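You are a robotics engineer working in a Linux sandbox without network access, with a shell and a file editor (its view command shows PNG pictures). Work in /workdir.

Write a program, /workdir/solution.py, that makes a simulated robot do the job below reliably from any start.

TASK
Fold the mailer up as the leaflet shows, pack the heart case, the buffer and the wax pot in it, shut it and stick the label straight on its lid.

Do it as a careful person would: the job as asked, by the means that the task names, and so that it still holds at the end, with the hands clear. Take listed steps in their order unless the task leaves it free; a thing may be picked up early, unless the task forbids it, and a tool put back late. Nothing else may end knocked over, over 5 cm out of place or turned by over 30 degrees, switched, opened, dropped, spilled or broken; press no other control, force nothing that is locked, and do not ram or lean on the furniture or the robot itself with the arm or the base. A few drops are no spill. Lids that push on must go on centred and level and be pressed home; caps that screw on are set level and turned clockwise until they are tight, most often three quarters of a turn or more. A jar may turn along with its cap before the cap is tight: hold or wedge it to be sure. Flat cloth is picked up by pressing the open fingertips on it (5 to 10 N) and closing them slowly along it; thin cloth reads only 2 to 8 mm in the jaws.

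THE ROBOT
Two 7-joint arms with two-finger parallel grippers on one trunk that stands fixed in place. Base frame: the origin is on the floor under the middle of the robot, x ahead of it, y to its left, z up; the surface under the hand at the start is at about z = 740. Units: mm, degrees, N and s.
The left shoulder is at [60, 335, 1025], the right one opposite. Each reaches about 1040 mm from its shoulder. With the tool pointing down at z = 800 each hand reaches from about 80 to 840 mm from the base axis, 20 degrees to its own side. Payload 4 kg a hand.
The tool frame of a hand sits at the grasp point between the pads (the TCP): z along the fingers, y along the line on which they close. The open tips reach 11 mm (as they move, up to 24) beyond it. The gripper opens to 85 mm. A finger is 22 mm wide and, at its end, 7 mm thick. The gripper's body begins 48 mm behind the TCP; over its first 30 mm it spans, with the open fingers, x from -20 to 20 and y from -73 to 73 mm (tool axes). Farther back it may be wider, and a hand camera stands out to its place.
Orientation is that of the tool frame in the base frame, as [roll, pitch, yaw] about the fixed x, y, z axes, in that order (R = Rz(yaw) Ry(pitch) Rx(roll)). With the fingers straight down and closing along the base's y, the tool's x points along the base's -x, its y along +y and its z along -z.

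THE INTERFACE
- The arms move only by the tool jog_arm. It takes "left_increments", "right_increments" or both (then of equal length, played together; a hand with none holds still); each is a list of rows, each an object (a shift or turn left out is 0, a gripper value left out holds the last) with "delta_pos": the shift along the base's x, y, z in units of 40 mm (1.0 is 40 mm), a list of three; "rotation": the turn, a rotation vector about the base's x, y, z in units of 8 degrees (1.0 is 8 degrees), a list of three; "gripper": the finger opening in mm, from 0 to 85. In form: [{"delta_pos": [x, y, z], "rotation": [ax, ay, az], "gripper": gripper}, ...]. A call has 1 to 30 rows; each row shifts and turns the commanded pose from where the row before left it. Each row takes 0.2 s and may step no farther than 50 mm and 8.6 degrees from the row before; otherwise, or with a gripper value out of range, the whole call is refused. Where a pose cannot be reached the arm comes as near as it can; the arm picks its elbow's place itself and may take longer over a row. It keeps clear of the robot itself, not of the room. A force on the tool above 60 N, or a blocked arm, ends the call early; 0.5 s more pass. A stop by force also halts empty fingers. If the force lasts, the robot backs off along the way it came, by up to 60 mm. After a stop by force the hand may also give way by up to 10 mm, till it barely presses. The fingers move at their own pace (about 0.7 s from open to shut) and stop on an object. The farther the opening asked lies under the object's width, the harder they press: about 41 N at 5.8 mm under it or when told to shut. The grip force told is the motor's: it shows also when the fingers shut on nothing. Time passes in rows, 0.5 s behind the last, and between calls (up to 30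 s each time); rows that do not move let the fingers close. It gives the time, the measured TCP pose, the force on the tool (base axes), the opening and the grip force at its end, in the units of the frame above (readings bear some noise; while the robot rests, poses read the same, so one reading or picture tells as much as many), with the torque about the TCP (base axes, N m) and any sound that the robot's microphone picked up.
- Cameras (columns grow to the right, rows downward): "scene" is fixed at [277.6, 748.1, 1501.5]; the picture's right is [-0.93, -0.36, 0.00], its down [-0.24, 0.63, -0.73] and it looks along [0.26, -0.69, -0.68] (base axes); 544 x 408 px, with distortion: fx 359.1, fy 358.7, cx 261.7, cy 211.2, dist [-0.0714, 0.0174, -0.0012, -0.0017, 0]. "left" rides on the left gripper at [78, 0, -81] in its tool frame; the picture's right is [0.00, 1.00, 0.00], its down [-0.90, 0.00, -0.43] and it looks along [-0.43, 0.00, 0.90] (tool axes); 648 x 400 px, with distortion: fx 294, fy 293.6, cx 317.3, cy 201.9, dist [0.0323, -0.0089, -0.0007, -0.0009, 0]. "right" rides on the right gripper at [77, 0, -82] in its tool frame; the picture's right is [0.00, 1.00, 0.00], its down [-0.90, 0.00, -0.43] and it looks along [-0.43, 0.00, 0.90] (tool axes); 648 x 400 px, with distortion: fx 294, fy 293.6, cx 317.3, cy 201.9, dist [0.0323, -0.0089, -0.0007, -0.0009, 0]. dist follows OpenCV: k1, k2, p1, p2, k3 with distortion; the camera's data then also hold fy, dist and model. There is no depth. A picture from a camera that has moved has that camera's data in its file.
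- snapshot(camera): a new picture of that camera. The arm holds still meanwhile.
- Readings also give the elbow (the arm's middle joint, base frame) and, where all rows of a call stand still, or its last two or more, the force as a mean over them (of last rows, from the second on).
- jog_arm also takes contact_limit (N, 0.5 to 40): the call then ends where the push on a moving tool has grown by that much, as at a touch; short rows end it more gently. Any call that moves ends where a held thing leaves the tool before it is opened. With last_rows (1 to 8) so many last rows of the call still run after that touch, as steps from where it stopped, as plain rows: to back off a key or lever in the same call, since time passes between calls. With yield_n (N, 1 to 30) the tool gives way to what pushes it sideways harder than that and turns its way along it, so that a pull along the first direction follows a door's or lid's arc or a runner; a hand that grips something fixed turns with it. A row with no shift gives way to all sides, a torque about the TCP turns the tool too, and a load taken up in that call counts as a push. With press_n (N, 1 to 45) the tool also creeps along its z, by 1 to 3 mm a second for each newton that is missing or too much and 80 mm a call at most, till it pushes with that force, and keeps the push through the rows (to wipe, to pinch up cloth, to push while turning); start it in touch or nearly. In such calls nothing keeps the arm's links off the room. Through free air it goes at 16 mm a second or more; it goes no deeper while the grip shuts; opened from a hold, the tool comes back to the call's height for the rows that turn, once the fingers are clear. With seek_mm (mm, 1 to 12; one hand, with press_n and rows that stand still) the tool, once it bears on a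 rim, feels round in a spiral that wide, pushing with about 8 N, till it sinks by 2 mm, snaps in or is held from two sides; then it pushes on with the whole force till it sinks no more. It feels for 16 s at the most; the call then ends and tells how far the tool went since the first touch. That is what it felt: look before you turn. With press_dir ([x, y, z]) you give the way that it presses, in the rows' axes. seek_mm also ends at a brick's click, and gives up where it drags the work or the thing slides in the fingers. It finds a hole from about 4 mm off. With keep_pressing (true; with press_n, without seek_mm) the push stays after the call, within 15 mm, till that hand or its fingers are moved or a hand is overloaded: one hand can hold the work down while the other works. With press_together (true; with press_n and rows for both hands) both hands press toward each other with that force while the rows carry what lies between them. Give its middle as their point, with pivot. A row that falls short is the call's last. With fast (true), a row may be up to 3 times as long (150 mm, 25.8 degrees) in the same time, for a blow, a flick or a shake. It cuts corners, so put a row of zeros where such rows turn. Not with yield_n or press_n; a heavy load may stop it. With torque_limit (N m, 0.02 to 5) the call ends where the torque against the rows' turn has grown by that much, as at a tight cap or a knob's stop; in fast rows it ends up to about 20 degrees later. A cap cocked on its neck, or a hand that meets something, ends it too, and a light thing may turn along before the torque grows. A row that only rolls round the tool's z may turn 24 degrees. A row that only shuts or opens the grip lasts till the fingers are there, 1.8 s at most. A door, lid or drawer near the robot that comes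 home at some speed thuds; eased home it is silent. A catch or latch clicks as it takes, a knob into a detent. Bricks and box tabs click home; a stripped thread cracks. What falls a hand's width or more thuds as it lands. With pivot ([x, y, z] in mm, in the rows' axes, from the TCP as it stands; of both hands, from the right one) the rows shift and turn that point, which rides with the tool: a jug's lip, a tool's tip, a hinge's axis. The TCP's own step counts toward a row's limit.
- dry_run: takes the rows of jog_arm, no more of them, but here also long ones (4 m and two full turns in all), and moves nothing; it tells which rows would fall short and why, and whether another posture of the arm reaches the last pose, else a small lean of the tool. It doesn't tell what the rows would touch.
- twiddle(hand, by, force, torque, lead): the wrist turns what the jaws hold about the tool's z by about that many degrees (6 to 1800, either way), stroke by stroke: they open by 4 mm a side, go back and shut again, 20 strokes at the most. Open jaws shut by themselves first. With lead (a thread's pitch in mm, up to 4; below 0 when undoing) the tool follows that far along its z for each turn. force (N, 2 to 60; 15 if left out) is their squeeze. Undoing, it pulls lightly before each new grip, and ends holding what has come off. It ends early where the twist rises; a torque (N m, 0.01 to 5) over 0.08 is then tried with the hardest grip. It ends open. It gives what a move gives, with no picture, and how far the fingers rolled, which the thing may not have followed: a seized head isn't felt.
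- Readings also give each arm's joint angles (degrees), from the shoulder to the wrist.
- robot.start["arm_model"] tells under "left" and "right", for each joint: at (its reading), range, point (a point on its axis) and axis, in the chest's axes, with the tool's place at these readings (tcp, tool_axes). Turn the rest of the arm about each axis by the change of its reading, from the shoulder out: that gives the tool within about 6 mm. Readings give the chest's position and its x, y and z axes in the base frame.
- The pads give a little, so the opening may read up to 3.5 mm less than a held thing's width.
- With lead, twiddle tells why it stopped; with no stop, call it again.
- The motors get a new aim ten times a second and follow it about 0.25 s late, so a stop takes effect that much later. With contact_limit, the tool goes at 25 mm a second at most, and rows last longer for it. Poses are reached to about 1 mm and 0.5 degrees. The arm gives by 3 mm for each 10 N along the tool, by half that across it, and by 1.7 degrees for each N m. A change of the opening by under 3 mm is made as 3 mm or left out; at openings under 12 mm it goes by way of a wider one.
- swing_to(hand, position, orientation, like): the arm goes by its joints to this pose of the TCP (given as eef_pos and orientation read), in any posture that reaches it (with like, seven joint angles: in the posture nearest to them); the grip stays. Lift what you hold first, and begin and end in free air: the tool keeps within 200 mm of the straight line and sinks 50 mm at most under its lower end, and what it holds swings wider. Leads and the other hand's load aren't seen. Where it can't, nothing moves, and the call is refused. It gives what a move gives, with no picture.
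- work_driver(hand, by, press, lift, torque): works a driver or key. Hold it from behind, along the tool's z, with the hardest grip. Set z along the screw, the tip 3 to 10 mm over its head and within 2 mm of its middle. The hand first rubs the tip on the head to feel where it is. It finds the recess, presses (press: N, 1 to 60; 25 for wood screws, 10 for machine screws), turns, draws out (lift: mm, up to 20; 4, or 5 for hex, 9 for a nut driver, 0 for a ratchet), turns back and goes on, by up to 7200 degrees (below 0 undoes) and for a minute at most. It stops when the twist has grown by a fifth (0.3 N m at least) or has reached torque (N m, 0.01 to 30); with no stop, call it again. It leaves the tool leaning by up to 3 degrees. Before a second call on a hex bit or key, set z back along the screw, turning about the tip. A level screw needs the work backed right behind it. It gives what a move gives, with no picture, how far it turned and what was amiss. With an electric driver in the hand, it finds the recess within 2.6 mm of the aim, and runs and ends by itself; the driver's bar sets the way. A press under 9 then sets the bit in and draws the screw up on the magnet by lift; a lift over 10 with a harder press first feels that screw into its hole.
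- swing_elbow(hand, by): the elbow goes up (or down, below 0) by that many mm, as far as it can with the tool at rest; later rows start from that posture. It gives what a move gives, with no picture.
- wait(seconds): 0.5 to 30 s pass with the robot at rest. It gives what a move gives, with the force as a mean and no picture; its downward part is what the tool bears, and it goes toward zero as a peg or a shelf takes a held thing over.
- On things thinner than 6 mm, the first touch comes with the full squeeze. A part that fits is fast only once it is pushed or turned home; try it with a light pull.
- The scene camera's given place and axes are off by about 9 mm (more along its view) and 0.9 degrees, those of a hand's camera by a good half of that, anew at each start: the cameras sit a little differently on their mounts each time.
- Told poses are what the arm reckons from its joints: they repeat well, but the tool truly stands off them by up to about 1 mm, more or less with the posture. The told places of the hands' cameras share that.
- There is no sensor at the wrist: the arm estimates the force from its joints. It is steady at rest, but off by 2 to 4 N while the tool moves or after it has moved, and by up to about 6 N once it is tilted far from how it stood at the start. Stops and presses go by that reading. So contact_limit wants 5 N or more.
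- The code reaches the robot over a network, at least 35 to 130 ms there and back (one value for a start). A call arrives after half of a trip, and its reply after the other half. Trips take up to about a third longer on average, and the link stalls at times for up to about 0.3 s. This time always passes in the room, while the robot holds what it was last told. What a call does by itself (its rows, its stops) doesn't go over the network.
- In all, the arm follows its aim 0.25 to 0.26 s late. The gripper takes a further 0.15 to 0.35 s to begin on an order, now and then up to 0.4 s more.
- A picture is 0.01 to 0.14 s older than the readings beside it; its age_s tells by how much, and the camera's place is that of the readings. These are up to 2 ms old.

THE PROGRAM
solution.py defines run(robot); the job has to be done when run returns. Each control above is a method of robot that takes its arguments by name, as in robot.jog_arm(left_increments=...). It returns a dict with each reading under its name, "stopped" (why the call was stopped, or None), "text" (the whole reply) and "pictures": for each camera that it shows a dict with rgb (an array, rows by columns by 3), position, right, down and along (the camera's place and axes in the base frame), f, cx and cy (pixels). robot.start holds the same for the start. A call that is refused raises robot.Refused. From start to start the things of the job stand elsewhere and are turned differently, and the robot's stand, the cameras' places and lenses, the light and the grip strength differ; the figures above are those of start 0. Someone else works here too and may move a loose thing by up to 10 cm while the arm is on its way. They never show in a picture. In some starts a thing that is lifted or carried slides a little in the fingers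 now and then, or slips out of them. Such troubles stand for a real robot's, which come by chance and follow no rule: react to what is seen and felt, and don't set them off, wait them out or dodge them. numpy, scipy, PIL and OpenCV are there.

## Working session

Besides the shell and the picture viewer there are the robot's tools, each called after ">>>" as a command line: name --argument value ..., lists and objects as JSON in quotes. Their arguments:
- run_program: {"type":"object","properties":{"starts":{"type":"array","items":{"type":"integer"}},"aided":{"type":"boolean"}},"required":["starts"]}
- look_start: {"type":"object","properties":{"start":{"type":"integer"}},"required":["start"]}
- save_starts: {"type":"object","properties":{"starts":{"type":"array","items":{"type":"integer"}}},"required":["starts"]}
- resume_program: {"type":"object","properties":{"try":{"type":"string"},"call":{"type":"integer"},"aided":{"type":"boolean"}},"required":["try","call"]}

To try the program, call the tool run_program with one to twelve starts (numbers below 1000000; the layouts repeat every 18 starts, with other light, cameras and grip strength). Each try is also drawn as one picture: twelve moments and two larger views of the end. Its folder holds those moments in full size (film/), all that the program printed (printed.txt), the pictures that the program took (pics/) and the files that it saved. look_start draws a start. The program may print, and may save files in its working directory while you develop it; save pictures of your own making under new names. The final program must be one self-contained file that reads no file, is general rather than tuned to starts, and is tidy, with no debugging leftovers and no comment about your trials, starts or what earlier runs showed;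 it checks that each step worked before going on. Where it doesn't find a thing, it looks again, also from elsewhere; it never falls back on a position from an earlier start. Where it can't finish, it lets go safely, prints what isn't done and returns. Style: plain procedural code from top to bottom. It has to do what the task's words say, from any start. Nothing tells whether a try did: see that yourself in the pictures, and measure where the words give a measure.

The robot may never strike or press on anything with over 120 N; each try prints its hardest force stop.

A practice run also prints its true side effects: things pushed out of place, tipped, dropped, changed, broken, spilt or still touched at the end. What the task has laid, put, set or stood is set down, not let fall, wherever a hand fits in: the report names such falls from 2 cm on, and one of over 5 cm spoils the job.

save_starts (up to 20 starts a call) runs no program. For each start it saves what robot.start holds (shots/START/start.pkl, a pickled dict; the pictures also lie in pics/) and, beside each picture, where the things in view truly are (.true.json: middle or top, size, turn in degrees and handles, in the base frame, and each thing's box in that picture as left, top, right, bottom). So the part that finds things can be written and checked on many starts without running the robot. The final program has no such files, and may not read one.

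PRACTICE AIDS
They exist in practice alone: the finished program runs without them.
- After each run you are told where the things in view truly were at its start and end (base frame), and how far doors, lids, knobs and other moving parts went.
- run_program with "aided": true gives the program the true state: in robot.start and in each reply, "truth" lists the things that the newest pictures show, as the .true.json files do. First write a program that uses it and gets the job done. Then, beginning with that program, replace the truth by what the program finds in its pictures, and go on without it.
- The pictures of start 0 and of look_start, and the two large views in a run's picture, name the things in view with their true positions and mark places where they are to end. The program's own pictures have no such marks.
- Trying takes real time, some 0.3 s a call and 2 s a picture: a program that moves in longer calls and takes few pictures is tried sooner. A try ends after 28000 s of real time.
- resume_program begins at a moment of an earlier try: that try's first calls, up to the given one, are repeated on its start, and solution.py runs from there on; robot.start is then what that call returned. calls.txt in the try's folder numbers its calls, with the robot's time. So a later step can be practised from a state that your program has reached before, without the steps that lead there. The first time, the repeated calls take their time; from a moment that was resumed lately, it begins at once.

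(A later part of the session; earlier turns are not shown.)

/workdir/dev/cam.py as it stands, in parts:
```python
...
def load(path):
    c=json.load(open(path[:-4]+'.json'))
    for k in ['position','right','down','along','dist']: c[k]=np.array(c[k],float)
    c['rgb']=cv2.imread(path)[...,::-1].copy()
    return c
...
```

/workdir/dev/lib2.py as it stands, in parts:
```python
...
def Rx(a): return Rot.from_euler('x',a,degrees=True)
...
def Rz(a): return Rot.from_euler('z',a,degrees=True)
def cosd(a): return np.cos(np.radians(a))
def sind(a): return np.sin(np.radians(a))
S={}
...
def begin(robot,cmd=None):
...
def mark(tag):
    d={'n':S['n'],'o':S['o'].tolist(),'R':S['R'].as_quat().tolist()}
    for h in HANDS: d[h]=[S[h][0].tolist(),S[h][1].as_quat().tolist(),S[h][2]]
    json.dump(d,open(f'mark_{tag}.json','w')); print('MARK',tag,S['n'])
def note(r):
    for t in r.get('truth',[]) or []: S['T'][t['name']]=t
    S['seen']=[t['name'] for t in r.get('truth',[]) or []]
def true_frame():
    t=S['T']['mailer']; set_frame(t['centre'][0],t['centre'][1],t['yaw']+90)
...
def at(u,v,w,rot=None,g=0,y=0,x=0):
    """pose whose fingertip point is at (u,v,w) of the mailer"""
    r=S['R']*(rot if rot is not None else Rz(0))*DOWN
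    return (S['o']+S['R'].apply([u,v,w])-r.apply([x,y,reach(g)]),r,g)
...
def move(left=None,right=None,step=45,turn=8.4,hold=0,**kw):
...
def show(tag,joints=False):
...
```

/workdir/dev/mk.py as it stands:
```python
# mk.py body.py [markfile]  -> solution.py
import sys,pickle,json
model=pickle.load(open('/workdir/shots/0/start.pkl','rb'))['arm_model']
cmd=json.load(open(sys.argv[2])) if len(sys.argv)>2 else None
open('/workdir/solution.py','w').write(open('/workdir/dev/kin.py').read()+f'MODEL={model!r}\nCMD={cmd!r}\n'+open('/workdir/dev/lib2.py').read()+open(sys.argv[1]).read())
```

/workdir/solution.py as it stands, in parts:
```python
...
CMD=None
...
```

```bash
cd /workdir; cat dev/kin.py; cat dev/e1.py; cat dev/e2.py; cat dev/cam.py; cat dev/mont.py; cat dev/last.sh
```

```text
import numpy as np
from scipy.spatial.transform import Rotation as Rot
def rotm(ax,a):
    K=np.array([[0,-ax[2],ax[1]],[ax[2],0,-ax[0]],[-ax[1],ax[0],0]]);return np.eye(3)+np.sin(a)*K+(1-np.cos(a))*K@K
def fk(m,q,chest=np.array([0,0,1025.])):
    R=np.eye(3);t=np.zeros(3);pts=[];axs=[]
    for a0,p,ax,a in zip(m['at'],m['point'],m['axis'],q):
        p=R@np.array(p)+t; ax=R@(np.array(ax)/np.linalg.norm(ax)); pts.append(p+chest);axs.append(ax)
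        r=rotm(ax,np.radians(a-a0)); R=r@R; t=r@(t-p)+p
    return np.array(pts),np.array(axs),R@np.array(m['tcp'])+t+chest,R@np.array(m['tool_axes']).T
def reach_(g): return np.sqrt(57**2-(g/2-6)**2)-32.7
def hand_spheres(g):
    """(x,y,z,r) in the tool frame"""
    t=reach_(g);s=[]
    for sg in(-1,1):
        for z in(4,12,20,28,36):
            for x in(-7,0,7): s.append((x,sg*(g/2+3.5),t-z,4))
            if z>4:
                for x in(-5,5): s.append((x,sg*(g/2+8),t-z,5))
        a=np.array([sg*(g/2+25),t-52]); b=np.array([sg*(55+8*g/85),-65-25*g/85]); c=np.array([sg*(g/2+10),t-45]); d=np.array([sg*13,-80])
        for f in np.linspace(0,1,5):
            for x in(-9,9):
                p=a+(b-a)*f; s.append((x,p[0],p[1],9))
                p=c+(d-c)*f; s.append((x*1.3,p[0],p[1],7))
    s+=[(0,y,-70,19) for y in(-15,15)]+[(0,y,-88,19) for y in(-23,0,23)]
    s+=[(0,0,-z,40) for z in(135,160,185,210,235,260,285)]+[(x,y,-112,10) for x,y in[(28,0),(-28,0),(20,20),(20,-20),(-20,20),(-20,-20),(0,28),(0,-28)]]
    s+=[(-48,y,-z,11) for y in(-10,10) for z in(96,115)]
    s+=[(84,0,-101,19),(62,0,-115,7),(48,0,-121,7)]+[(62,y,-158,19) for y in(-28,0,28)]
    return np.array(s,float)
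def arm_spheres(pts):
    s=[]
    for i,j,r in[(1,3,48),(3,5,44)]:
        for f in np.linspace(0,1,9): s.append((*(pts[i]+(pts[j]-pts[i])*f),r+(8 if f in(0,1) else 0)))
    return np.array(s)
def spheres(m,q,g,p=None,R=None):
    pts,_,p0,R0=fk(m,q)
    if p is None: p,R=p0,R0
    h=hand_spheres(g); h[:,:3]=h[:,:3]@R.T+p
    return h,arm_spheres(pts)
def gap(a,b):
    return (np.linalg.norm(a[:,None,:3]-b[None,:,:3],axis=2)-a[:,None,3]-b[None,:,3]).min()
def clearance(model,r):
    o={}
    for h in('left','right'):
        o[h]=spheres(model[h],r[h+'_joint angles'],r[h+'_opening'],np.array(r[h+'_eef_pos']),Rot.from_euler('xyz',r[h+'_orientation'],degrees=True).as_matrix())
    L,R=o['left'],o['right']
    return gap(L[0],R[0]),min(gap(L[1],R[1]),gap(L[0],R[1]),gap(L[1],R[0]))
def front_wall():
    G=50; Y=G/2+3.5; V=8
    LR=Rx(-42)
    move(left=at(25,40,110,LR),right=at(-155,V,100,g=G))
    move(left=at(25,30,16,LR),right=at(-155,V,12,g=G))
    move(left=at(21,32,-10,LR),right=at(-152,V,-0.5,Rz(-5),g=G),step=9); show('down',1)
    move(right=[at(-135,V+Y,-0.5,Rz(-5),g=G,y=Y)],step=4)
    move(right=[at(-140,V-Y,-0.5,Rz(-5)*Rx(10),g=G,y=-Y),at(-134,V-Y,0,Rz(5)*Rx(10),g=G,y=-Y)],turn=3); show('yaw')
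    move(right=[at(u,V-Y,w,Rz(5)*Rx(10),g=G,y=-Y) for u,w in [(-131,14),(-120,30)]]+[at(u,V,w,g=G) for u,w in [(-100,48),(-70,58)]],step=7); show('lift')
    move(right=at(-42,V-10,60,g=G),step=7); show('over')
    move(right=at(-100,V-10,62,g=G),step=15); show('back')
HOLD_R=Rx(25)*Rz(-90)
def take_front():
    move(left=[shifted('left',[0,0,40]),at(60,250,160,LR0)],right=[at(-100,-45,120,g=30),at(-59,-80,120,HOLD_R,g=30)])
    move(right=at(-59,-45,45,HOLD_R,g=30),step=25)
    grip('right',0); show('grip',1)
LR0=Rx(-42)
def wing(th,lid=0,beta=15,gam=15,out=0,g=0):
    """left hand on the wing, back wall at th"""
    Rw=Ry(-th); Rl=Ry(-th-lid)
    o=np.array([59,0,1.4])+Rw.apply([75,0,0])
    Rb=Rl*Rx(beta)
    R=Rb*Rz(-gam)*Rx(-90)
    p=o+Rl.apply([0,87,0])+Rb.apply([62,33,0])+Rb.apply(Rz(-gam).apply([0,out,0]))
    return at(*p,R,g)
def run(robot):
    begin(robot,CMD); true_frame()
    try:
        front_wall(); true_frame()
        take_front(); mark('gripped')
        t=S['T']['mailer']; x,y,a=t['centre'][0],t['centre'][1],t['yaw']+90
        set_frame(x,y,a,z=30,tilt=10); p1=at(-59,-45,45,HOLD_R)
        set_frame(500,0,0,z=50,tilt=17); p2=at(-59,-45,45,HOLD_R)
        move(right=[p1,p2],step=15,turn=4); show('lifted',1)
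        print(S['T'].get('mailer left lid wing'),S['T'].get('mailer lid'))
        set_frame(500,0,0,z=50,tilt=8)
        move(left=wing(0,out=70,g=50)); show('before wing',1)
        snap('left'); snap('scene')
        mark('prewing')
    except Halt: pass
    print('real',time.time()-S['t0'])
def front_wall():
    G=50; Y=G/2+3.5; V=8
    LR=Rx(-45)
    move(left=at(45,60,110,LR),right=at(-155,V,100,g=G))
    move(left=at(45,55,16,LR),right=at(-155,V,12,g=G))
    move(left=at(41,57,-10,LR),right=at(-152,V,-0.5,Rz(-5),g=G),step=9); show('down',1)
    move(right=[at(-135,V+Y,-0.5,Rz(-5),g=G,y=Y)],step=4)
    move(right=[at(-140,V-Y,-0.5,Rz(-5)*Rx(10),g=G,y=-Y),at(-134,V-Y,0,Rz(5)*Rx(10),g=G,y=-Y)],turn=3); show('yaw')
    move(right=[at(u,V-Y,w,Rz(5)*Rx(10),g=G,y=-Y) for u,w in [(-131,14),(-120,30)]]+[at(u,V,w,g=G) for u,w in [(-100,48)]],step=7); show('lift')
def push(a,v=-40): return at(-54-62*cosd(a)-11-2*sind(a),v,62*sind(a)+(3 if a>100 else 0),Rx(15))
def run(robot):
    begin(robot,CMD); true_frame()
    try:
        front_wall()
        move(right=at(-145,-40,30,Rx(15)),step=25); show('free')
        for a,t in [(90,0),(90,10),(120,0),(150,0),(175,0),(175,8)]:
            path=[push(b) for b in range(45,a,15)]+[push(a)]
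            move(right=path,step=20); show(f'at{a}')
            if t: S['r']=robot.wait(seconds=t); note(S['r']); show('waited')
            move(right=path[::-1][:-1]+[at(-140,-40,45,Rx(15))],step=25); show('free')
        S['r']=robot.wait(seconds=10); note(S['r']); show('waited')
    except Halt: pass
    print('real',time.time()-S['t0'])
import pickle,numpy as np,cv2,json
def load(path):
    c=json.load(open(path[:-4]+'.json'))
    for k in ['position','right','down','along','dist']: c[k]=np.array(c[k],float)
    c['rgb']=cv2.imread(path)[...,::-1].copy()
    return c
def proj(c,P):
    d=P-c['position']; z=d@c['along']; x=d@c['right']/z; y=d@c['down']/z
    k1,k2,p1,p2,k3=c['dist']; r2=x*x+y*y; s=1+k1*r2+k2*r2*r2+k3*r2**3
    return np.stack([c['f']*(x*s+2*p1*x*y+p2*(r2+2*x*x))+c['cx'],c['fy']*(y*s+p1*(r2+2*y*y)+2*p2*x*y)+c['cy']],-1)
def ortho(c,cen,ang,z,ur,vr,s):
    a=np.radians(ang);U=np.array([np.cos(a),np.sin(a),0]);V=np.array([-np.sin(a),np.cos(a),0])
    v,u=np.meshgrid(np.arange(vr[1],vr[0],-s),np.arange(ur[1],ur[0],-s))
    P=np.array([cen[0],cen[1],z])+u[...,None]*U+v[...,None]*V
    uv=proj(c,P).astype(np.float32)
    return cv2.remap(c['rgb'],uv[...,0],uv[...,1],cv2.INTER_CUBIC)
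def grid(im,ur,vr,s,step=50):
    im=im.copy()
    for u in range(-500,500,step):
        y=int(round((ur[1]-u)/s)); 
        for v in range(-500,500,step):
            x=int(round((vr[1]-v)/s)); cv2.drawMarker(im,(x,y),(255,0,0),cv2.MARKER_CROSS,7)
        cv2.putText(im,str(u),(2,y),0,0.4,(255,255,0))
    for v in range(-500,500,step):
        cv2.putText(im,str(v),(int((vr[1]-v)/s),12),0,0.4,(255,255,0))
    return im
import sys,glob
from PIL import Image, ImageDraw
# usage: mont.py out cols scale files...
out,cols,scale=sys.argv[1],int(sys.argv[2]),float(sys.argv[3])
fs=sys.argv[4:]
ims=[]
for f in fs:
    im=Image.open(f).convert('RGB')
    if f.endswith('left.png') or f.endswith('right.png'): im=im.rotate(180)
    im=im.resize((int(im.size[0]*scale),int(im.size[1]*scale)),Image.LANCZOS)
    ImageDraw.Draw(im).text((3,3),f.split('/')[-1],fill=(255,255,0))
    ims.append(im)
w=max(i.size[0] for i in ims);h=max(i.size[1] for i in ims)
M=Image.new('RGB',(w*cols,h*((len(ims)+cols-1)//cols)))
for i,im in enumerate(ims): M.paste(im,((i%cols)*w,(i//cols)*h))
M.save(out)
ls -d /workdir/runs/* | tail -1
```

View /workdir/start0/pics/000_scene.png

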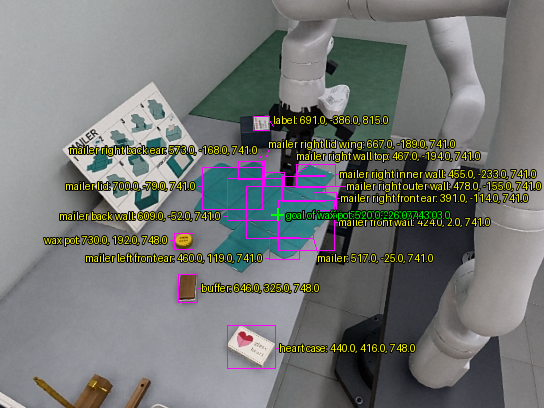

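```bash
cd /workdir; python3 - <<'E'
import json,glob
f=glob.glob('shots/0/pics/*scene*.true.json')[0]
d=json.load(open(f))
for t in (d if isinstance(d,list) else d.get('things',d)): print(t)
E
cat runs/011_start0/printed.txt | cut -c1-220; ls pics; ls /tmp/*.png 2>/dev/null | head -50
```

```text
{'name': 'mailer', 'centre': [517.0, -25.0, 741.0], 'size': [196.0, 118.0, 3.0], 'yaw': -106.0, 'tilt': 0, 'foot_top_z': [740.0, 743.0], 'box': [246, 186, 313, 238]}
{'name': 'heart case', 'centre': [440.0, 416.0, 748.0], 'size': [90.0, 56.0, 16.0], 'yaw': 170.0, 'tilt': 0, 'foot_top_z': [740.0, 756.0], 'box': [227, 325, 275, 368]}
{'name': 'mailer inside', 'top': [520.0, -26.0, 743.0], 'size': [152.0, 91.0], 'yaw': -106.0}
{'name': 'buffer', 'centre': [646.0, 325.0, 748.0], 'size': [70.0, 40.0, 16.0], 'yaw': 115.0, 'tilt': 0, 'foot_top_z': [740.0, 756.0], 'box': [178, 274, 197, 302]}
{'name': 'wax pot', 'centre': [730.0, 192.0, 748.0], 'size': [50.0, 50.0, 17.0], 'yaw': 25.0, 'tilt': 0, 'foot_top_z': [740.0, 757.0], 'box': [174, 233, 193, 249]}
{'name': 'label', 'centre': [691.0, -386.0, 815.0], 'size': [100.0, 91.0, 0.0], 'yaw': -65.0, 'tilt': 0, 'foot_top_z': [814.0, 816.0], 'box': [253, 116, 269, 130]}
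{'name': 'mailer right outer wall', 'centre': [478.0, -155.0, 741.0], 'moves': 'turns', 'axis': [-0.96, 0.28, 0.0], 'pivot': [489.0, -119.0, 741.0], 'now': -0.0, 'shut_open': [90.0, 0.0], 'box': [282, 176, 325, 201]}
{'name': 'mailer right wall top', 'centre': [467.0, -194.0, 741.0], 'moves': 'turns', 'axis': [-0.96, 0.28, 0.0], 'pivot': [468.0, -191.0, 741.0], 'now': 0.0, 'shut_open': [90.0, 0.0], 'box': [296, 175, 325, 187]}
{'name': 'mailer right back ear', 'centre': [573.0, -168.0, 741.0], 'handles': [[564.0, -187.0, 741.0]], 'moves': 'turns', 'axis': [-0.96, 0.28, 0.0], 'pivot': [583.0, -143.0, 741.0], 'now': 0.0, 'shut_open': [90.0, 0.0], 'box': [264, 172, 284, 186]}
{'name': 'mailer right inner wall', 'centre': [455.0, -233.0, 741.0], 'handles': [[447.0, -261.0, 741.0]], 'moves': 'turns', 'axis': [-0.96, 0.28, 0.0], 'pivot': [466.0, -198.0, 741.0], 'now': 0.0, 'shut_open': [90.0, 0.0], 'box': [296, 164, 335, 186]}
{'name': 'mailer right front ear', 'centre': [391.0, -114.0, 741.0], 'handles': [[389.0, -135.0, 741.0]], 'moves': 'turns', 'axis': [-0.96, 0.28, 0.0], 'pivot': [396.0, -88.0, 741.0], 'now': -0.0, 'shut_open': [90.0, 0.0], 'box': [313, 192, 336, 210]}
{'name': 'mailer back wall', 'centre': [609.0, -52.0, 741.0], 'moves': 'turns', 'axis': [-0.28, -0.96, 0.0], 'pivot': [573.0, -42.0, 741.0], 'now': -0.0, 'shut_open': [90.0, 0.0], 'box': [227, 178, 281, 220]}
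{'name': 'mailer right lid wing', 'centre': [667.0, -189.0, 741.0], 'handles': [[669.0, -221.0, 741.0]], 'moves': 'turns', 'axis': [-0.96, 0.28, 0.0], 'pivot': [674.0, -162.0, 741.0], 'now': 0.0, 'shut_open': [90.0, 0.0], 'box': [238, 161, 264, 179]}
{'name': 'mailer left front ear', 'centre': [460.0, 119.0, 741.0], 'handles': [[469.0, 137.0, 741.0]], 'moves': 'turns', 'axis': [0.96, -0.28, 0.0], 'pivot': [450.0, 94.0, 741.0], 'now': -0.0, 'shut_open': [90.0, 0.0], 'box': [269, 237, 299, 259]}
{'name': 'mailer front wall', 'centre': [424.0, 2.0, 741.0], 'moves': 'turns', 'axis': [0.28, 0.96, 0.0], 'pivot': [460.0, -8.0, 741.0], 'now': -0.0, 'shut_open': [90.0, 0.0], 'box': [278, 200, 334, 250]}
{'name': 'mailer lid', 'centre': [700.0, -79.0, 741.0], 'moves': 'turns', 'axis': [-0.28, -0.96, 0.0], 'pivot': [645.0, -63.0, 741.0], 'now': -0.0, 'shut_open': [90.0, 0.0], 'box': [202, 167, 262, 209]}
#3 t5 down: L[43.2,55.2,5.9] g0.0 F[-2,2,20] R[-152.7,7.6,0.2] g50.4 F[0,-1,2] gap 97/202
      [-20, 86, -72, 74, 34, 54, 167][450, 485, 1059] [31, 48, -28, 100, 32, 40, 83][330, -176, 1309]
      [517, -25, 741] -16.0 0 
#5 t8 yaw: L[44.6,55.6,6.0] g0.0 F[1,1,19] R[-144.0,5.6,5.3] g50.8 F[-11,-3,5] gap 109/233
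      [519, -26, 741] -16.0 0 fw=7
#6 t11 lift: L[47.2,56.8,5.9] g0.0 F[5,1,19] R[-103.7,8.7,49.2] g50.4 F[-6,-1,5] gap 76/220
      [523, -27, 741] -14.0 0 fw=59
#7 t12 free: L[47.4,56.6,5.9] g0.0 F[5,1,19] R[-144.6,-40.1,30.3] g0.0 F[0,2,1] gap 160/307
      [525, -28, 741] -13.0 0 fw=26
#8 t14 at90: L[47.4,56.6,5.9] g0.0 F[5,1,19] R[-67.1,-39.8,62.1] g0.0 F[0,-2,1] gap 125/270
      [525, -28, 741] -13.0 0 fw=26
#9 t16 free: L[47.3,56.6,5.9] g0.0 F[5,1,19] R[-140.4,-41.0,45.4] g0.0 F[-1,-1,1] gap 162/305
      [525, -28, 741] -13.0 0 fw=26
#10 t17 at90: L[47.2,56.6,5.9] g0.0 F[5,1,19] R[-66.9,-40.1,62.0] g0.0 F[0,-1,1] gap 125/270
      [525, -28, 741] -13.0 0 fw=26
#10 t28 waited: L[47.1,56.6,5.9] g0.0 F[5,1,19] R[-67.0,-40.1,62.1] g0.0 F[0,-1,1] gap 125/271
      [525, -28, 741] -13.0 0 fw=26
#11 t30 free: L[47.0,56.6,5.9] g0.0 F[5,1,19] R[-139.6,-40.7,44.8] g0.0 F[0,0,2] gap 161/304
      [524, -28, 741] -13.0 0 fw=26
#12 t32 at120: L[47.0,56.7,5.9] g0.0 F[5,1,19] R[-35.7,-40.0,56.3] g0.0 F[-2,1,-1] gap 104/264
      [524, -28, 741] -13.0 0 fw=26
#13 t34 free: L[47.0,56.7,5.9] g0.0 F[5,1,19] R[-139.9,-41.0,45.6] g0.0 F[-1,0,1] gap 162/304
      [524, -28, 741] -13.0 0 fw=26
#14 t36 at150: L[46.9,56.7,5.9] g0.0 F[4,1,19] R[-11.9,-40.2,34.1] g0.0 F[-1,0,1] gap 86/266
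      [524, -28, 741] -13.0 0 fw=26
#15 t38 free: L[46.9,56.7,5.9] g0.0 F[5,1,19] R[-139.7,-40.5,45.6] g0.0 F[-2,0,0] gap 162/303
      [524, -28, 741] -13.0 0 fw=26
#16 t41 at175: L[46.9,56.7,5.9] g0.0 F[4,1,19] R[-3.7,-40.3,8.7] g0.0 F[0,1,2] gap 79/248
      [524, -28, 741] -13.0 0 fw=26
#17 t44 free: L[46.8,56.6,5.9] g0.0 F[4,1,19] R[-139.7,-41.2,46.1] g0.0 F[-1,-1,1] gap 162/304
      [524, -28, 741] -13.0 0 fw=26
#18 t47 at175: L[46.8,56.6,5.9] g0.0 F[4,1,19] R[-3.7,-40.1,8.4] g0.0 F[-1,1,3] gap 79/248
      [524, -28, 741] -13.0 0 fw=26
#18 t56 waited: L[46.6,56.7,5.9] g0.0 F[4,1,19] R[-3.6,-40.3,8.7] g0.0 F[-1,1,3] gap 79/248
      [524, -28, 741] -13.0 0 fw=26
#19 t58 free: L[46.6,56.7,5.9] g0.0 F[5,1,19] R[-140.1,-40.8,46.1] g0.0 F[0,-1,1] gap 162/304
      [524, -28, 741] -13.0 0 fw=26
#19 t69 waited: L[46.5,56.4,6.0] g0.0 F[4,1,19] R[-140.0,-41.0,45.9] g0.0 F[0,-1,1] gap 162/304
      [524, -28, 741] -13.0 0 fw=26
real 160.58761644363403
/tmp/a.png
/tmp/b.png
/tmp/m_left0.png
/tmp/m_left1.png
/tmp/m_right0.png
/tmp/m_right1.png
/tmp/m_scene0.png
/tmp/m_scene1.png
```

```bash
cd /workdir; cat > dev/e2.py <<'E'
def front_wall():
    G=50; Y=G/2+3.5; V=8
    LR=Rx(-45)
    move(left=at(45,60,110,LR),right=at(-155,V,100,g=G))
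    move(left=at(45,55,16,LR),right=at(-155,V,12,g=G))
    move(left=at(41,57,-10,LR),right=at(-152,V,-0.5,Rz(-5),g=G),step=9); show('down',1)
    move(right=[at(-135,V+Y,-0.5,Rz(-5),g=G,y=Y)],step=4)
    move(right=[at(-140,V-Y,-0.5,Rz(-5)*Rx(10),g=G,y=-Y),at(-134,V-Y,0,Rz(5)*Rx(10),g=G,y=-Y)],turn=3); show('yaw')
    move(right=[at(u,V-Y,w,Rz(5)*Rx(10),g=G,y=-Y) for u,w in [(-131,14),(-120,30)]]+[at(u,V,w,g=G) for u,w in [(-100,48),(-70,58)]],step=7); show('lift')
def push(a,v=-40): return at(-52-58*cosd(a)-11*(1 if a<150 else 0)-2*sind(a),v,58*sind(a)+(3 if a>100 else 0),Rx(15))
def run(robot):
    begin(robot,CMD); true_frame()
    try:
        front_wall()
        move(right=at(-145,-40,30,Rx(15)),step=25); show('free'); mark('up')
        for a,t in [(90,0),(90,10),(120,0),(120,0),(150,0),(175,0),(175,8)]:
            path=[push(b) for b in range(30,a,15)]+[push(a)]
            move(right=path,step=25); show(f'at{a}')
            if t: S['r']=robot.wait(seconds=t); note(S['r']); show('waited')
            move(right=[push(b) for b in range(30,a,15)][::-1]+[at(-140,-40,25,Rx(15))],step=35); show('free')
        S['r']=robot.wait(seconds=10); note(S['r']); show('waited')
    except Halt: pass
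    print('real',time.time()-S['t0'])
E
python3 dev/mk.py dev/e2.py
```

```text
(no output)
```

>>> run_program --starts '[0]' --aided true

```text
start 0: the program ran to its end; ended at 75 s after 24 calls; force stops 0; side effects: pk box is still touched; picture: runs/012_start0/film.png
truly, at the start (base frame, mm): mailer middle [517.0, -25.0, 741.0], turned -106.0 degrees; heart case middle [440.0, 416.0, 748.0], turned 170.0 degrees; mailer inside top [520.0, -26.0, 743.0], turned -106.0 degrees; buffer middle [646.0, 325.0, 748.0], turned 115.0 degrees; wax pot middle [730.0, 192.0, 748.0], turned 25.0 degrees; label middle [691.0, -386.0, 815.0], turned -65.0 degrees; mailer right outer wall middle [478.0, -155.0, 741.0], turned to -0.0 degrees (shut 90.0, open 0.0); mailer right wall top middle [467.0, -194.0, 741.0], turned to 0.0 degrees (shut 90.0, open 0.0); mailer right back ear middle [573.0, -168.0, 741.0], turned to 0.0 degrees (shut 90.0, open 0.0); mailer right inner wall middle [455.0, -233.0, 741.0], turned to 0.0 degrees (shut 90.0, open 0.0); mailer right front ear middle [391.0, -114.0, 741.0], turned to -0.0 degrees (shut 90.0, open 0.0); mailer back wall middle [609.0, -52.0, 741.0], turned to -0.0 degrees (shut 90.0, open 0.0); mailer right lid wing middle [667.0, -189.0, 741.0], turned to 0.0 degrees (shut 90.0, open 0.0); mailer left front ear middle [460.0, 119.0, 741.0], turned to -0.0 degrees (shut 90.0, open 0.0); mailer front wall middle [424.0, 2.0, 741.0], turned to -0.0 degrees (shut 90.0, open 0.0); mailer lid middle [700.0, -79.0, 741.0], turned to -0.0 degrees (shut 90.0, open 0.0)
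truly, at the end (base frame, mm): mailer middle [531.0, -32.0, 741.0], turned -98.0 degrees; heart case middle [440.0, 416.0, 748.0], turned 170.0 degrees; mailer inside top [535.0, -33.0, 743.0], turned -98.0 degrees; buffer middle [646.0, 325.0, 748.0], turned 115.0 degrees; wax pot middle [730.0, 192.0, 748.0], turned 25.0 degrees; label middle [691.0, -386.0, 815.0], turned -65.0 degrees; mailer left back ear middle [643.0, 74.0, 742.0], turned to 0.2 degrees (shut 90.0, open 0.0); mailer left outer wall middle [551.0, 102.0, 742.0], turned to 0.5 degrees (shut 90.0, open 0.0); mailer back wall middle [627.0, -46.0, 742.0], turned to 0.3 degrees (shut 90.0, open 0.0); mailer front wall middle [477.0, -24.0, 779.0], turned to 96.3 degrees (shut 90.0, open 0.0); mailer left wall top middle [557.0, 143.0, 742.0], turned to -0.0 degrees (shut 90.0, open 0.0); mailer left front ear middle [475.0, 91.0, 779.0], turned to -44.8 degrees (shut 90.0, open 0.0); mailer right front ear middle [442.0, -134.0, 780.0], turned to -44.8 degrees (shut 90.0, open 0.0); mailer left inner wall middle [563.0, 183.0, 743.0], turned to -0.0 degrees (shut 90.0, open 0.0); mailer left lid wing middle [737.0, 54.0, 742.0], turned to 0.5 degrees (shut 90.0, open 0.0); mailer lid middle [721.0, -60.0, 742.0], turned to -0.4 degrees (shut 90.0, open 0.0)
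truly, parts that move: mailer right outer wall turns from 90 (shut) to 0 (open) degrees: -0 at the start, -0 to 0.6 on the way, 0.5 at the end; mailer right wall top turns from 90 (shut) to 0 (open) degrees: 0 at the start, -0.2 to 0 on the way, -0.2 at the end; mailer right back ear turns from 90 (shut) to 0 (open) degrees: 0 at the start, 0 to 0.7 on the way, 0.7 at the end; mailer right inner wall turns from 90 (shut) to 0 (open) degrees: 0 at the start, 0 to 0 on the way, 0 at the end; mailer right front ear turns from 90 (shut) to 0 (open) degrees: -0 at the start, -78.9 to -0 on the way, -44.8 at the end; mailer back wall turns from 90 (shut) to 0 (open) degrees: -0 at the start, -0 to 0.3 on the way, 0.3 at the end; mailer right lid wing turns from 90 (shut) to 0 (open) degrees: 0 at the start, 0 to 0 on the way, 0 at the end; mailer left front ear turns from 90 (shut) to 0 (open) degrees: -0 at the start, -78.9 to -0 on the way, -44.8 at the end
85
#7 t13 free: L[47.4,56.7,5.9] g0.0 F[5,1,19] R[-144.6,-40.6,30.5] g0.0 F[-3,0,1] gap 161/308
      [524, -28, 741] -13.0 0 fw=40
MARK up 7
#8 t15 at90: L[47.4,56.7,5.9] g0.0 F[4,1,20] R[-65.5,-40.6,57.9] g0.0 F[-3,-1,3] gap 123/272
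      [524, -28, 741] -13.0 0 fw=86
#9 t16 free: L[47.4,56.7,5.9] g0.0 F[5,1,19] R[-139.0,-41.0,25.0] g0.0 F[-1,2,2] gap 157/303
      [524, -28, 741] -13.0 0 fw=42
#10 t18 at90: L[47.3,56.8,5.9] g0.0 F[4,1,20] R[-65.5,-41.4,57.8] g0.0 F[-3,2,1] gap 123/272
      [524, -28, 741] -13.0 0 fw=86
#10 t29 waited: L[47.2,56.8,5.9] g0.0 F[4,1,19] R[-65.1,-41.1,58.0] g0.0 F[-3,1,0] gap 123/272
      [524, -28, 741] -13.0 0 fw=86
#11 t30 free: L[47.2,56.9,6.1] g0.0 F[4,1,19] R[-139.9,-40.8,24.8] g0.0 F[0,2,2] gap 157/303
      [524, -28, 741] -13.0 0 fw=49
#12 t32 at120: L[47.2,56.9,6.1] g0.0 F[4,1,20] R[-36.0,-39.6,53.7] g0.0 F[-2,1,2] gap 103/264
      [524, -28, 741] -13.0 0 fw=116
#13 t34 free: L[47.2,56.9,6.1] g0.0 F[5,1,19] R[-139.5,-40.8,24.9] g0.0 F[0,2,1] gap 157/303
      [524, -28, 741] -13.0 0 fw=56
#14 t37 at120: L[47.1,56.8,6.1] g0.0 F[4,1,20] R[-36.2,-39.9,53.6] g0.0 F[-4,0,3] gap 103/265
      [524, -28, 741] -13.0 0 fw=116
#15 t39 free: L[47.1,56.9,6.1] g0.0 F[4,1,19] R[-140.2,-41.4,24.8] g0.0 F[1,0,2] gap 158/303
      [524, -28, 741] -13.0 0 fw=59
#16 t41 at150: L[48.1,57.7,6.0] g0.0 F[6,2,20] R[-6.3,-39.3,37.1] g0.0 F[-8,0,13] gap 85/264
      [529, -31, 741] -10.0 0 fw=143 lfe=-16 rfe=-16
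#17 t44 free: L[48.1,57.8,6.0] g0.0 F[5,2,20] R[-139.8,-40.8,25.1] g0.0 F[0,-1,1] gap 158/304
      [529, -31, 741] -10.0 0 fw=71 lfe=-4 rfe=-4
#18 t47 at175: L[48.0,57.9,5.9] g0.0 F[6,2,20] R[-1.5,-38.7,24.2] g0.0 F[-15,-1,26] gap 81/259
      [531, -32, 741] -9.0 0 fw=156 lfe=-54 rfe=-54
#19 t50 free: L[47.9,57.9,5.9] g0.0 F[5,3,20] R[-140.0,-41.2,25.3] g0.0 F[-1,1,2] gap 159/304
      [531, -32, 741] -9.0 0 fw=81 lfe=-36 rfe=-36
#20 t53 at175: L[47.8,57.9,5.9] g0.0 F[6,2,19] R[1.1,-40.0,19.1] g0.0 F[-12,-5,26] gap 80/255
      [531, -32, 741] -9.0 0 fw=162 lfe=-78 rfe=-78
#20 t61 waited: L[47.8,58.0,5.9] g0.0 F[6,2,19] R[1.5,-39.9,19.0] g0.0 F[-12,-5,28] gap 80/255
      [531, -32, 741] -8.0 0 fw=162 lfe=-79 rfe=-79
#21 t64 free: L[47.8,58.0,5.9] g0.0 F[5,2,20] R[-139.5,-41.7,24.7] g0.0 F[1,-1,3] gap 159/304
      [531, -32, 741] -8.0 0 fw=96 lfe=-45 rfe=-45
#21 t75 waited: L[47.6,57.9,5.9] g0.0 F[4,3,20] R[-139.8,-41.7,24.8] g0.0 F[1,-1,2] gap 158/304
      [531, -32, 741] -8.0 0 fw=96 lfe=-45 rfe=-45
real 197.83975100517273
```

```bash
cd /workdir; cat > dev/layouts.py <<'E'
import json,glob,numpy as np,cv2
def things(s):
    T={}
    for f in glob.glob(f'/workdir/shots/{s}/pics/*.true.json'):
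        d=json.load(open(f))
        for t in (d if isinstance(d,list) else d['things']): T[t['name']]=t
    return T
half=[(-134,0),(-134,94.5),(-130,95),(-130,140),(-120,149),(-61,149),(-59,98),(-59,173),(-55,180),(-52,252),(52,252),(55,180),(59,173),(59,98),(61,149),(120,149),(130,140),(130,95),(134,87),(140,87),(160,130),(187,151),(220,151),(242,87),(248,81),(317,75),(317,0)]
BL=np.array(half+[(u,-v) for u,v in half[::-1]])
def rot(a): a=np.radians(a); return np.array([[np.cos(a),-np.sin(a)],[np.sin(a),np.cos(a)]])
if __name__=='__main__':
    ims=[]
    for s in range(18):
        T=things(s); im=np.full((240,380,3),255,np.uint8)
        px=lambda P:np.int32(np.c_[(620-P[:,1])/3.2,(1000-P[:,0])/3.2])
        for x in range(300,1000,100): cv2.line(im,*map(tuple,px(np.array([[x,620],[x,-600]])).tolist()),(225,225,225))
        for y in range(-500,700,100): cv2.line(im,*map(tuple,px(np.array([[250,y],[1000,y]])).tolist()),(225,225,225) if y else (150,150,150))
        m=T['mailer']; cv2.fillPoly(im,[px(BL@rot(m['yaw']+90).T+m['centre'][:2])],(150,140,30))
        line=f"{s:2d} M{m['centre'][:2]} {m['yaw']+90}"
        for n,c in[('heart case',(0,0,255)),('buffer',(30,70,130)),('wax pot',(0,200,230)),('label',(180,180,180))]:
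            if n not in T: line+=f' {n}?'; continue
            t=T[n]; q=np.array([[-1,-1],[1,-1],[1,1],[-1,1]])*np.array(t['size'][:2])/2
            if n=='label': cv2.fillPoly(im,[px((np.array([[-1,-1],[1,-1],[1,1],[-1,1]])*[60,60]+[0,37])@rot(t['yaw']).T+t['centre'][:2])],(90,20,20))
            cv2.fillPoly(im,[px(q@rot(t['yaw']).T+t['centre'][:2])],c)
            line+=f" {n[:3]}{[int(v) for v in t['centre'][:2]]}{t['yaw']:.0f}"
        print(line)
        cv2.putText(im,str(s),(5,20),0,0.7,(0,0,0),2); cv2.rectangle(im,(0,0),(379,239),(0,0,0)); ims.append(im)
    ims+=[ims[0]*0]*2
    cv2.imwrite('/tmp/a.png',np.vstack([np.hstack(ims[i:i+4]) for i in range(0,20,4)]))
E
python3 dev/layouts.py
```

```text
 0 M[517.0, -25.0] -16.0 hea[440, 416]170 buf[646, 325]115 wax[730, 192]25 lab[691, -386]-65
 1 M[547.0, -30.0] -9.0 hea[464, 273]14 buf[754, 204]-91 wax[427, 454]60 lab[622, -314]-59
 2 M[528.0, -87.0] -35.0 hea[661, 343]-104 buf[494, 338]61 wax[576, 238]-113 lab[596, -393]-104
 3 M[551.0, -88.0] -8.0 hea[825, 155]106 buf[592, 339]-6 wax[721, 196]-19 lab[655, -420]-69
 4 M[432.0, 4.0] -2.0 hea[497, 365]126 buf[780, 267]25 wax[618, 237]114 lab[661, -321]-90
 5 M[488.0, 28.0] 22.0 hea[530, 355]-172 buf[654, 406]-48 wax[362, 319]-11 lab[629, -342]-52
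 6 M[562.0, -5.0] -8.0 hea[581, 424]111 buf[695, 470]170 wax[479, 242]52 lab[740, -332]-60
 7 M[548.0, -105.0] 19.0 hea[576, 351]-28 buf[800, 144]-54 wax[762, 273]-68 lab[677, -445]-103
 8 M[560.0, -95.0] 10.0 hea[574, 363]50 buf[732, 261]-151 wax[448, 279]-90 lab[744, -374]-116
 9 M[501.0, -23.0] -11.0 hea[708, 351]-68 buf[448, 313]167 wax[599, 272]-38 lab[613, -332]-104
10 M[537.0, -95.0] -8.0 hea[672, 281]-176 buf[710, 83]-168 wax[555, 263]35 lab[731, -433]-106
11 M[575.0, 139.0] 4.0 hea[710, 449]-174 buf[457, 309]-162 wax[548, 467]55 lab[782, -228]-116
12 M[462.0, 100.0] -25.0 hea[490, 559]96 buf[626, 394]-102 wax[709, 294]-2 lab[567, -284]-74
13 M[501.0, 104.0] -13.0 hea[423, 348]77 buf[671, 303]166 wax[589, 429]-111 lab[558, -302]-62
14 M[467.0, 4.0] -34.0 hea[407, 350]-125 buf[324, 171]-177 wax[527, 344]81 lab[370, -426]-90
15 M[562.0, -40.0] 1.0 hea[664, 262]109 buf[498, 335]53 wax[674, 163]108 lab[736, -353]-81
16 M[539.0, -30.0] 17.0 hea[522, 350]-141 buf[605, 214]3 wax[664, 337]-120 lab[701, -362]-79
17 M[481.0, 145.0] -20.0 hea[584, 468]149 buf[711, 368]37 wax[467, 424]-141 lab[668, -149]-114
```

View /tmp/a.png

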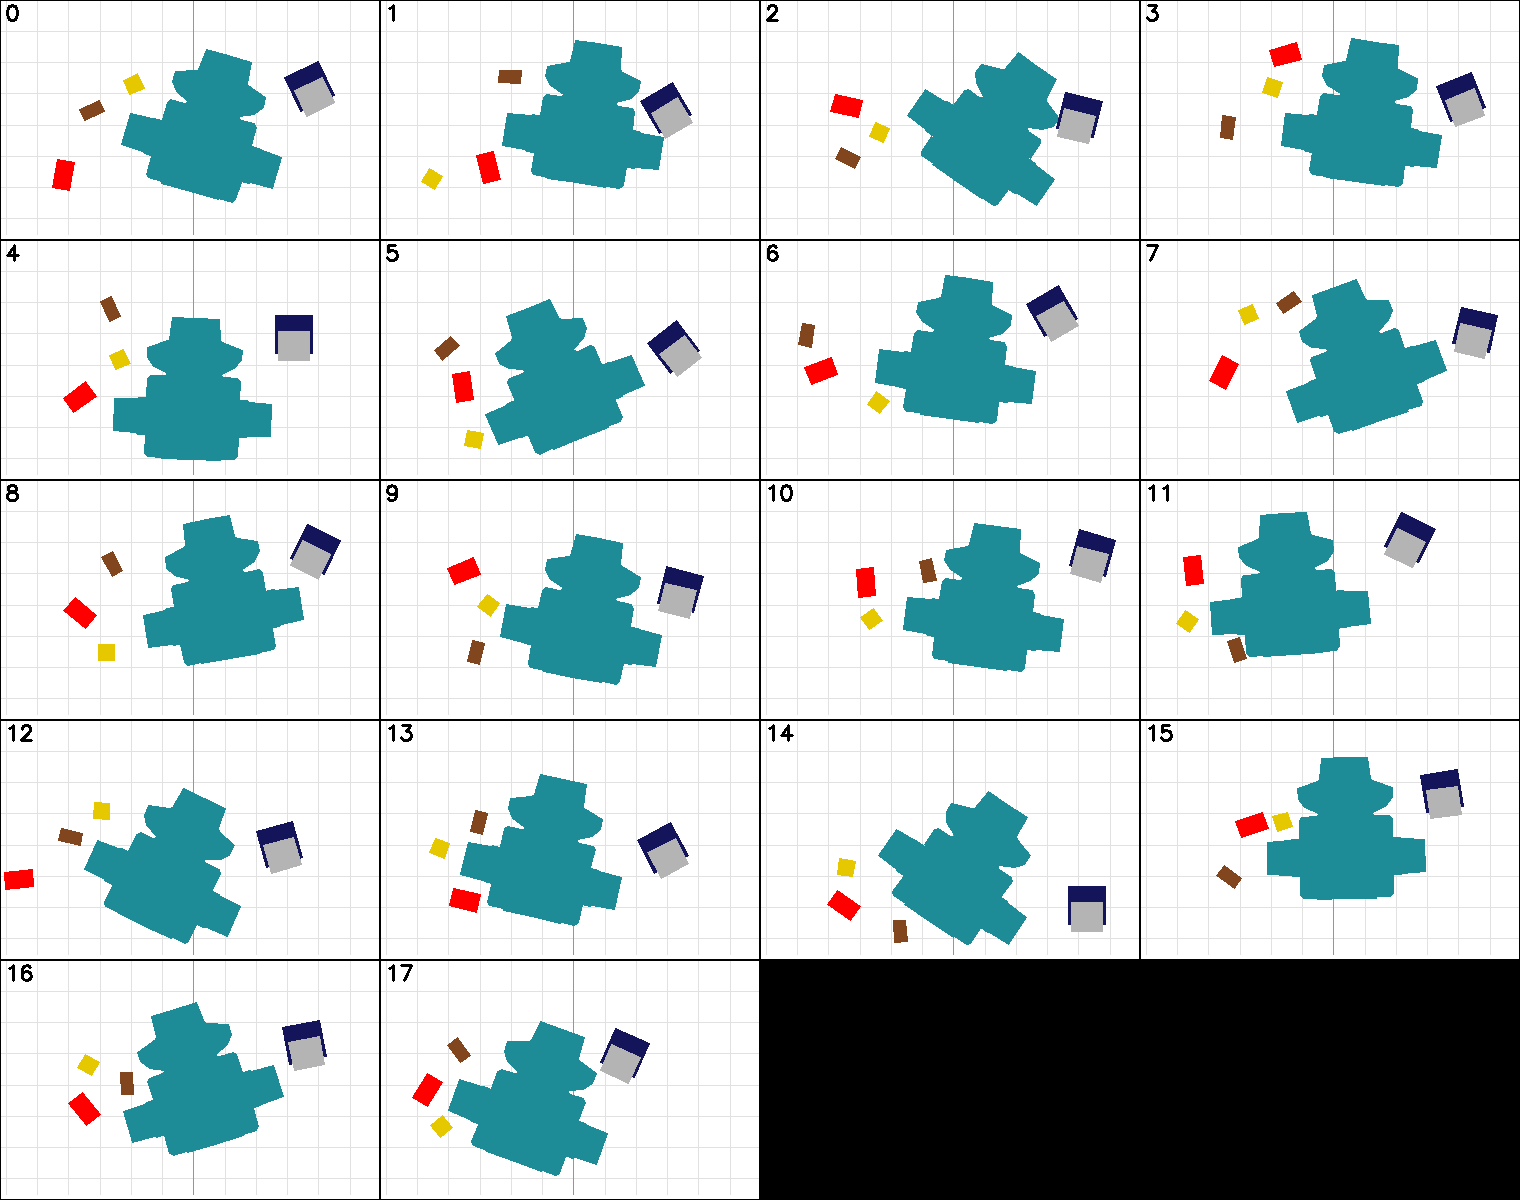

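```bash
cd /workdir; cat > dev/s1.py <<'E'
def pause(t):
    S['r']=S['robot'].wait(seconds=t); S['n']+=1; note(S['r'])
def front_wall():
    G=50; Y=G/2+3.5; V=12
    LR=Rx(-45)
    move(left=at(45,45,110,LR),right=at(-155,V,100,g=G))
    move(left=at(45,42,16,LR),right=at(-155,V,12,g=G))
    move(left=at(38,45,-17,LR),right=at(-152,V,-0.5,Rz(-5),g=G),step=9); show('down',1)
    move(right=[at(-135,V+Y,-0.5,Rz(-5),g=G,y=Y)],step=4)
    move(right=[at(-140,V-Y,-0.5,Rz(-5)*Rx(10),g=G,y=-Y),at(-134,V-Y,0,Rz(5)*Rx(10),g=G,y=-Y)],turn=3); show('yaw')
    move(right=[at(u,V-Y,w,Rz(5)*Rx(10),g=G,y=-Y) for u,w in [(-131,14),(-120,30)]]+[at(u,V,w,g=G) for u,w in [(-100,48),(-70,58),(-48,56),(-30,47)]],step=10); show('lift')
    pause(28); show('held')
    move(right=[at(u,V,w,g=G) for u,w in [(-48,56),(-90,60)]],step=20); show('free')
def run(robot):
    begin(robot,CMD); true_frame()
    try:
        front_wall(); mark('front')
    except Halt: pass
    print('real',time.time()-S['t0'])
E
python3 dev/mk.py dev/s1.py
```

```text
(no output)
```

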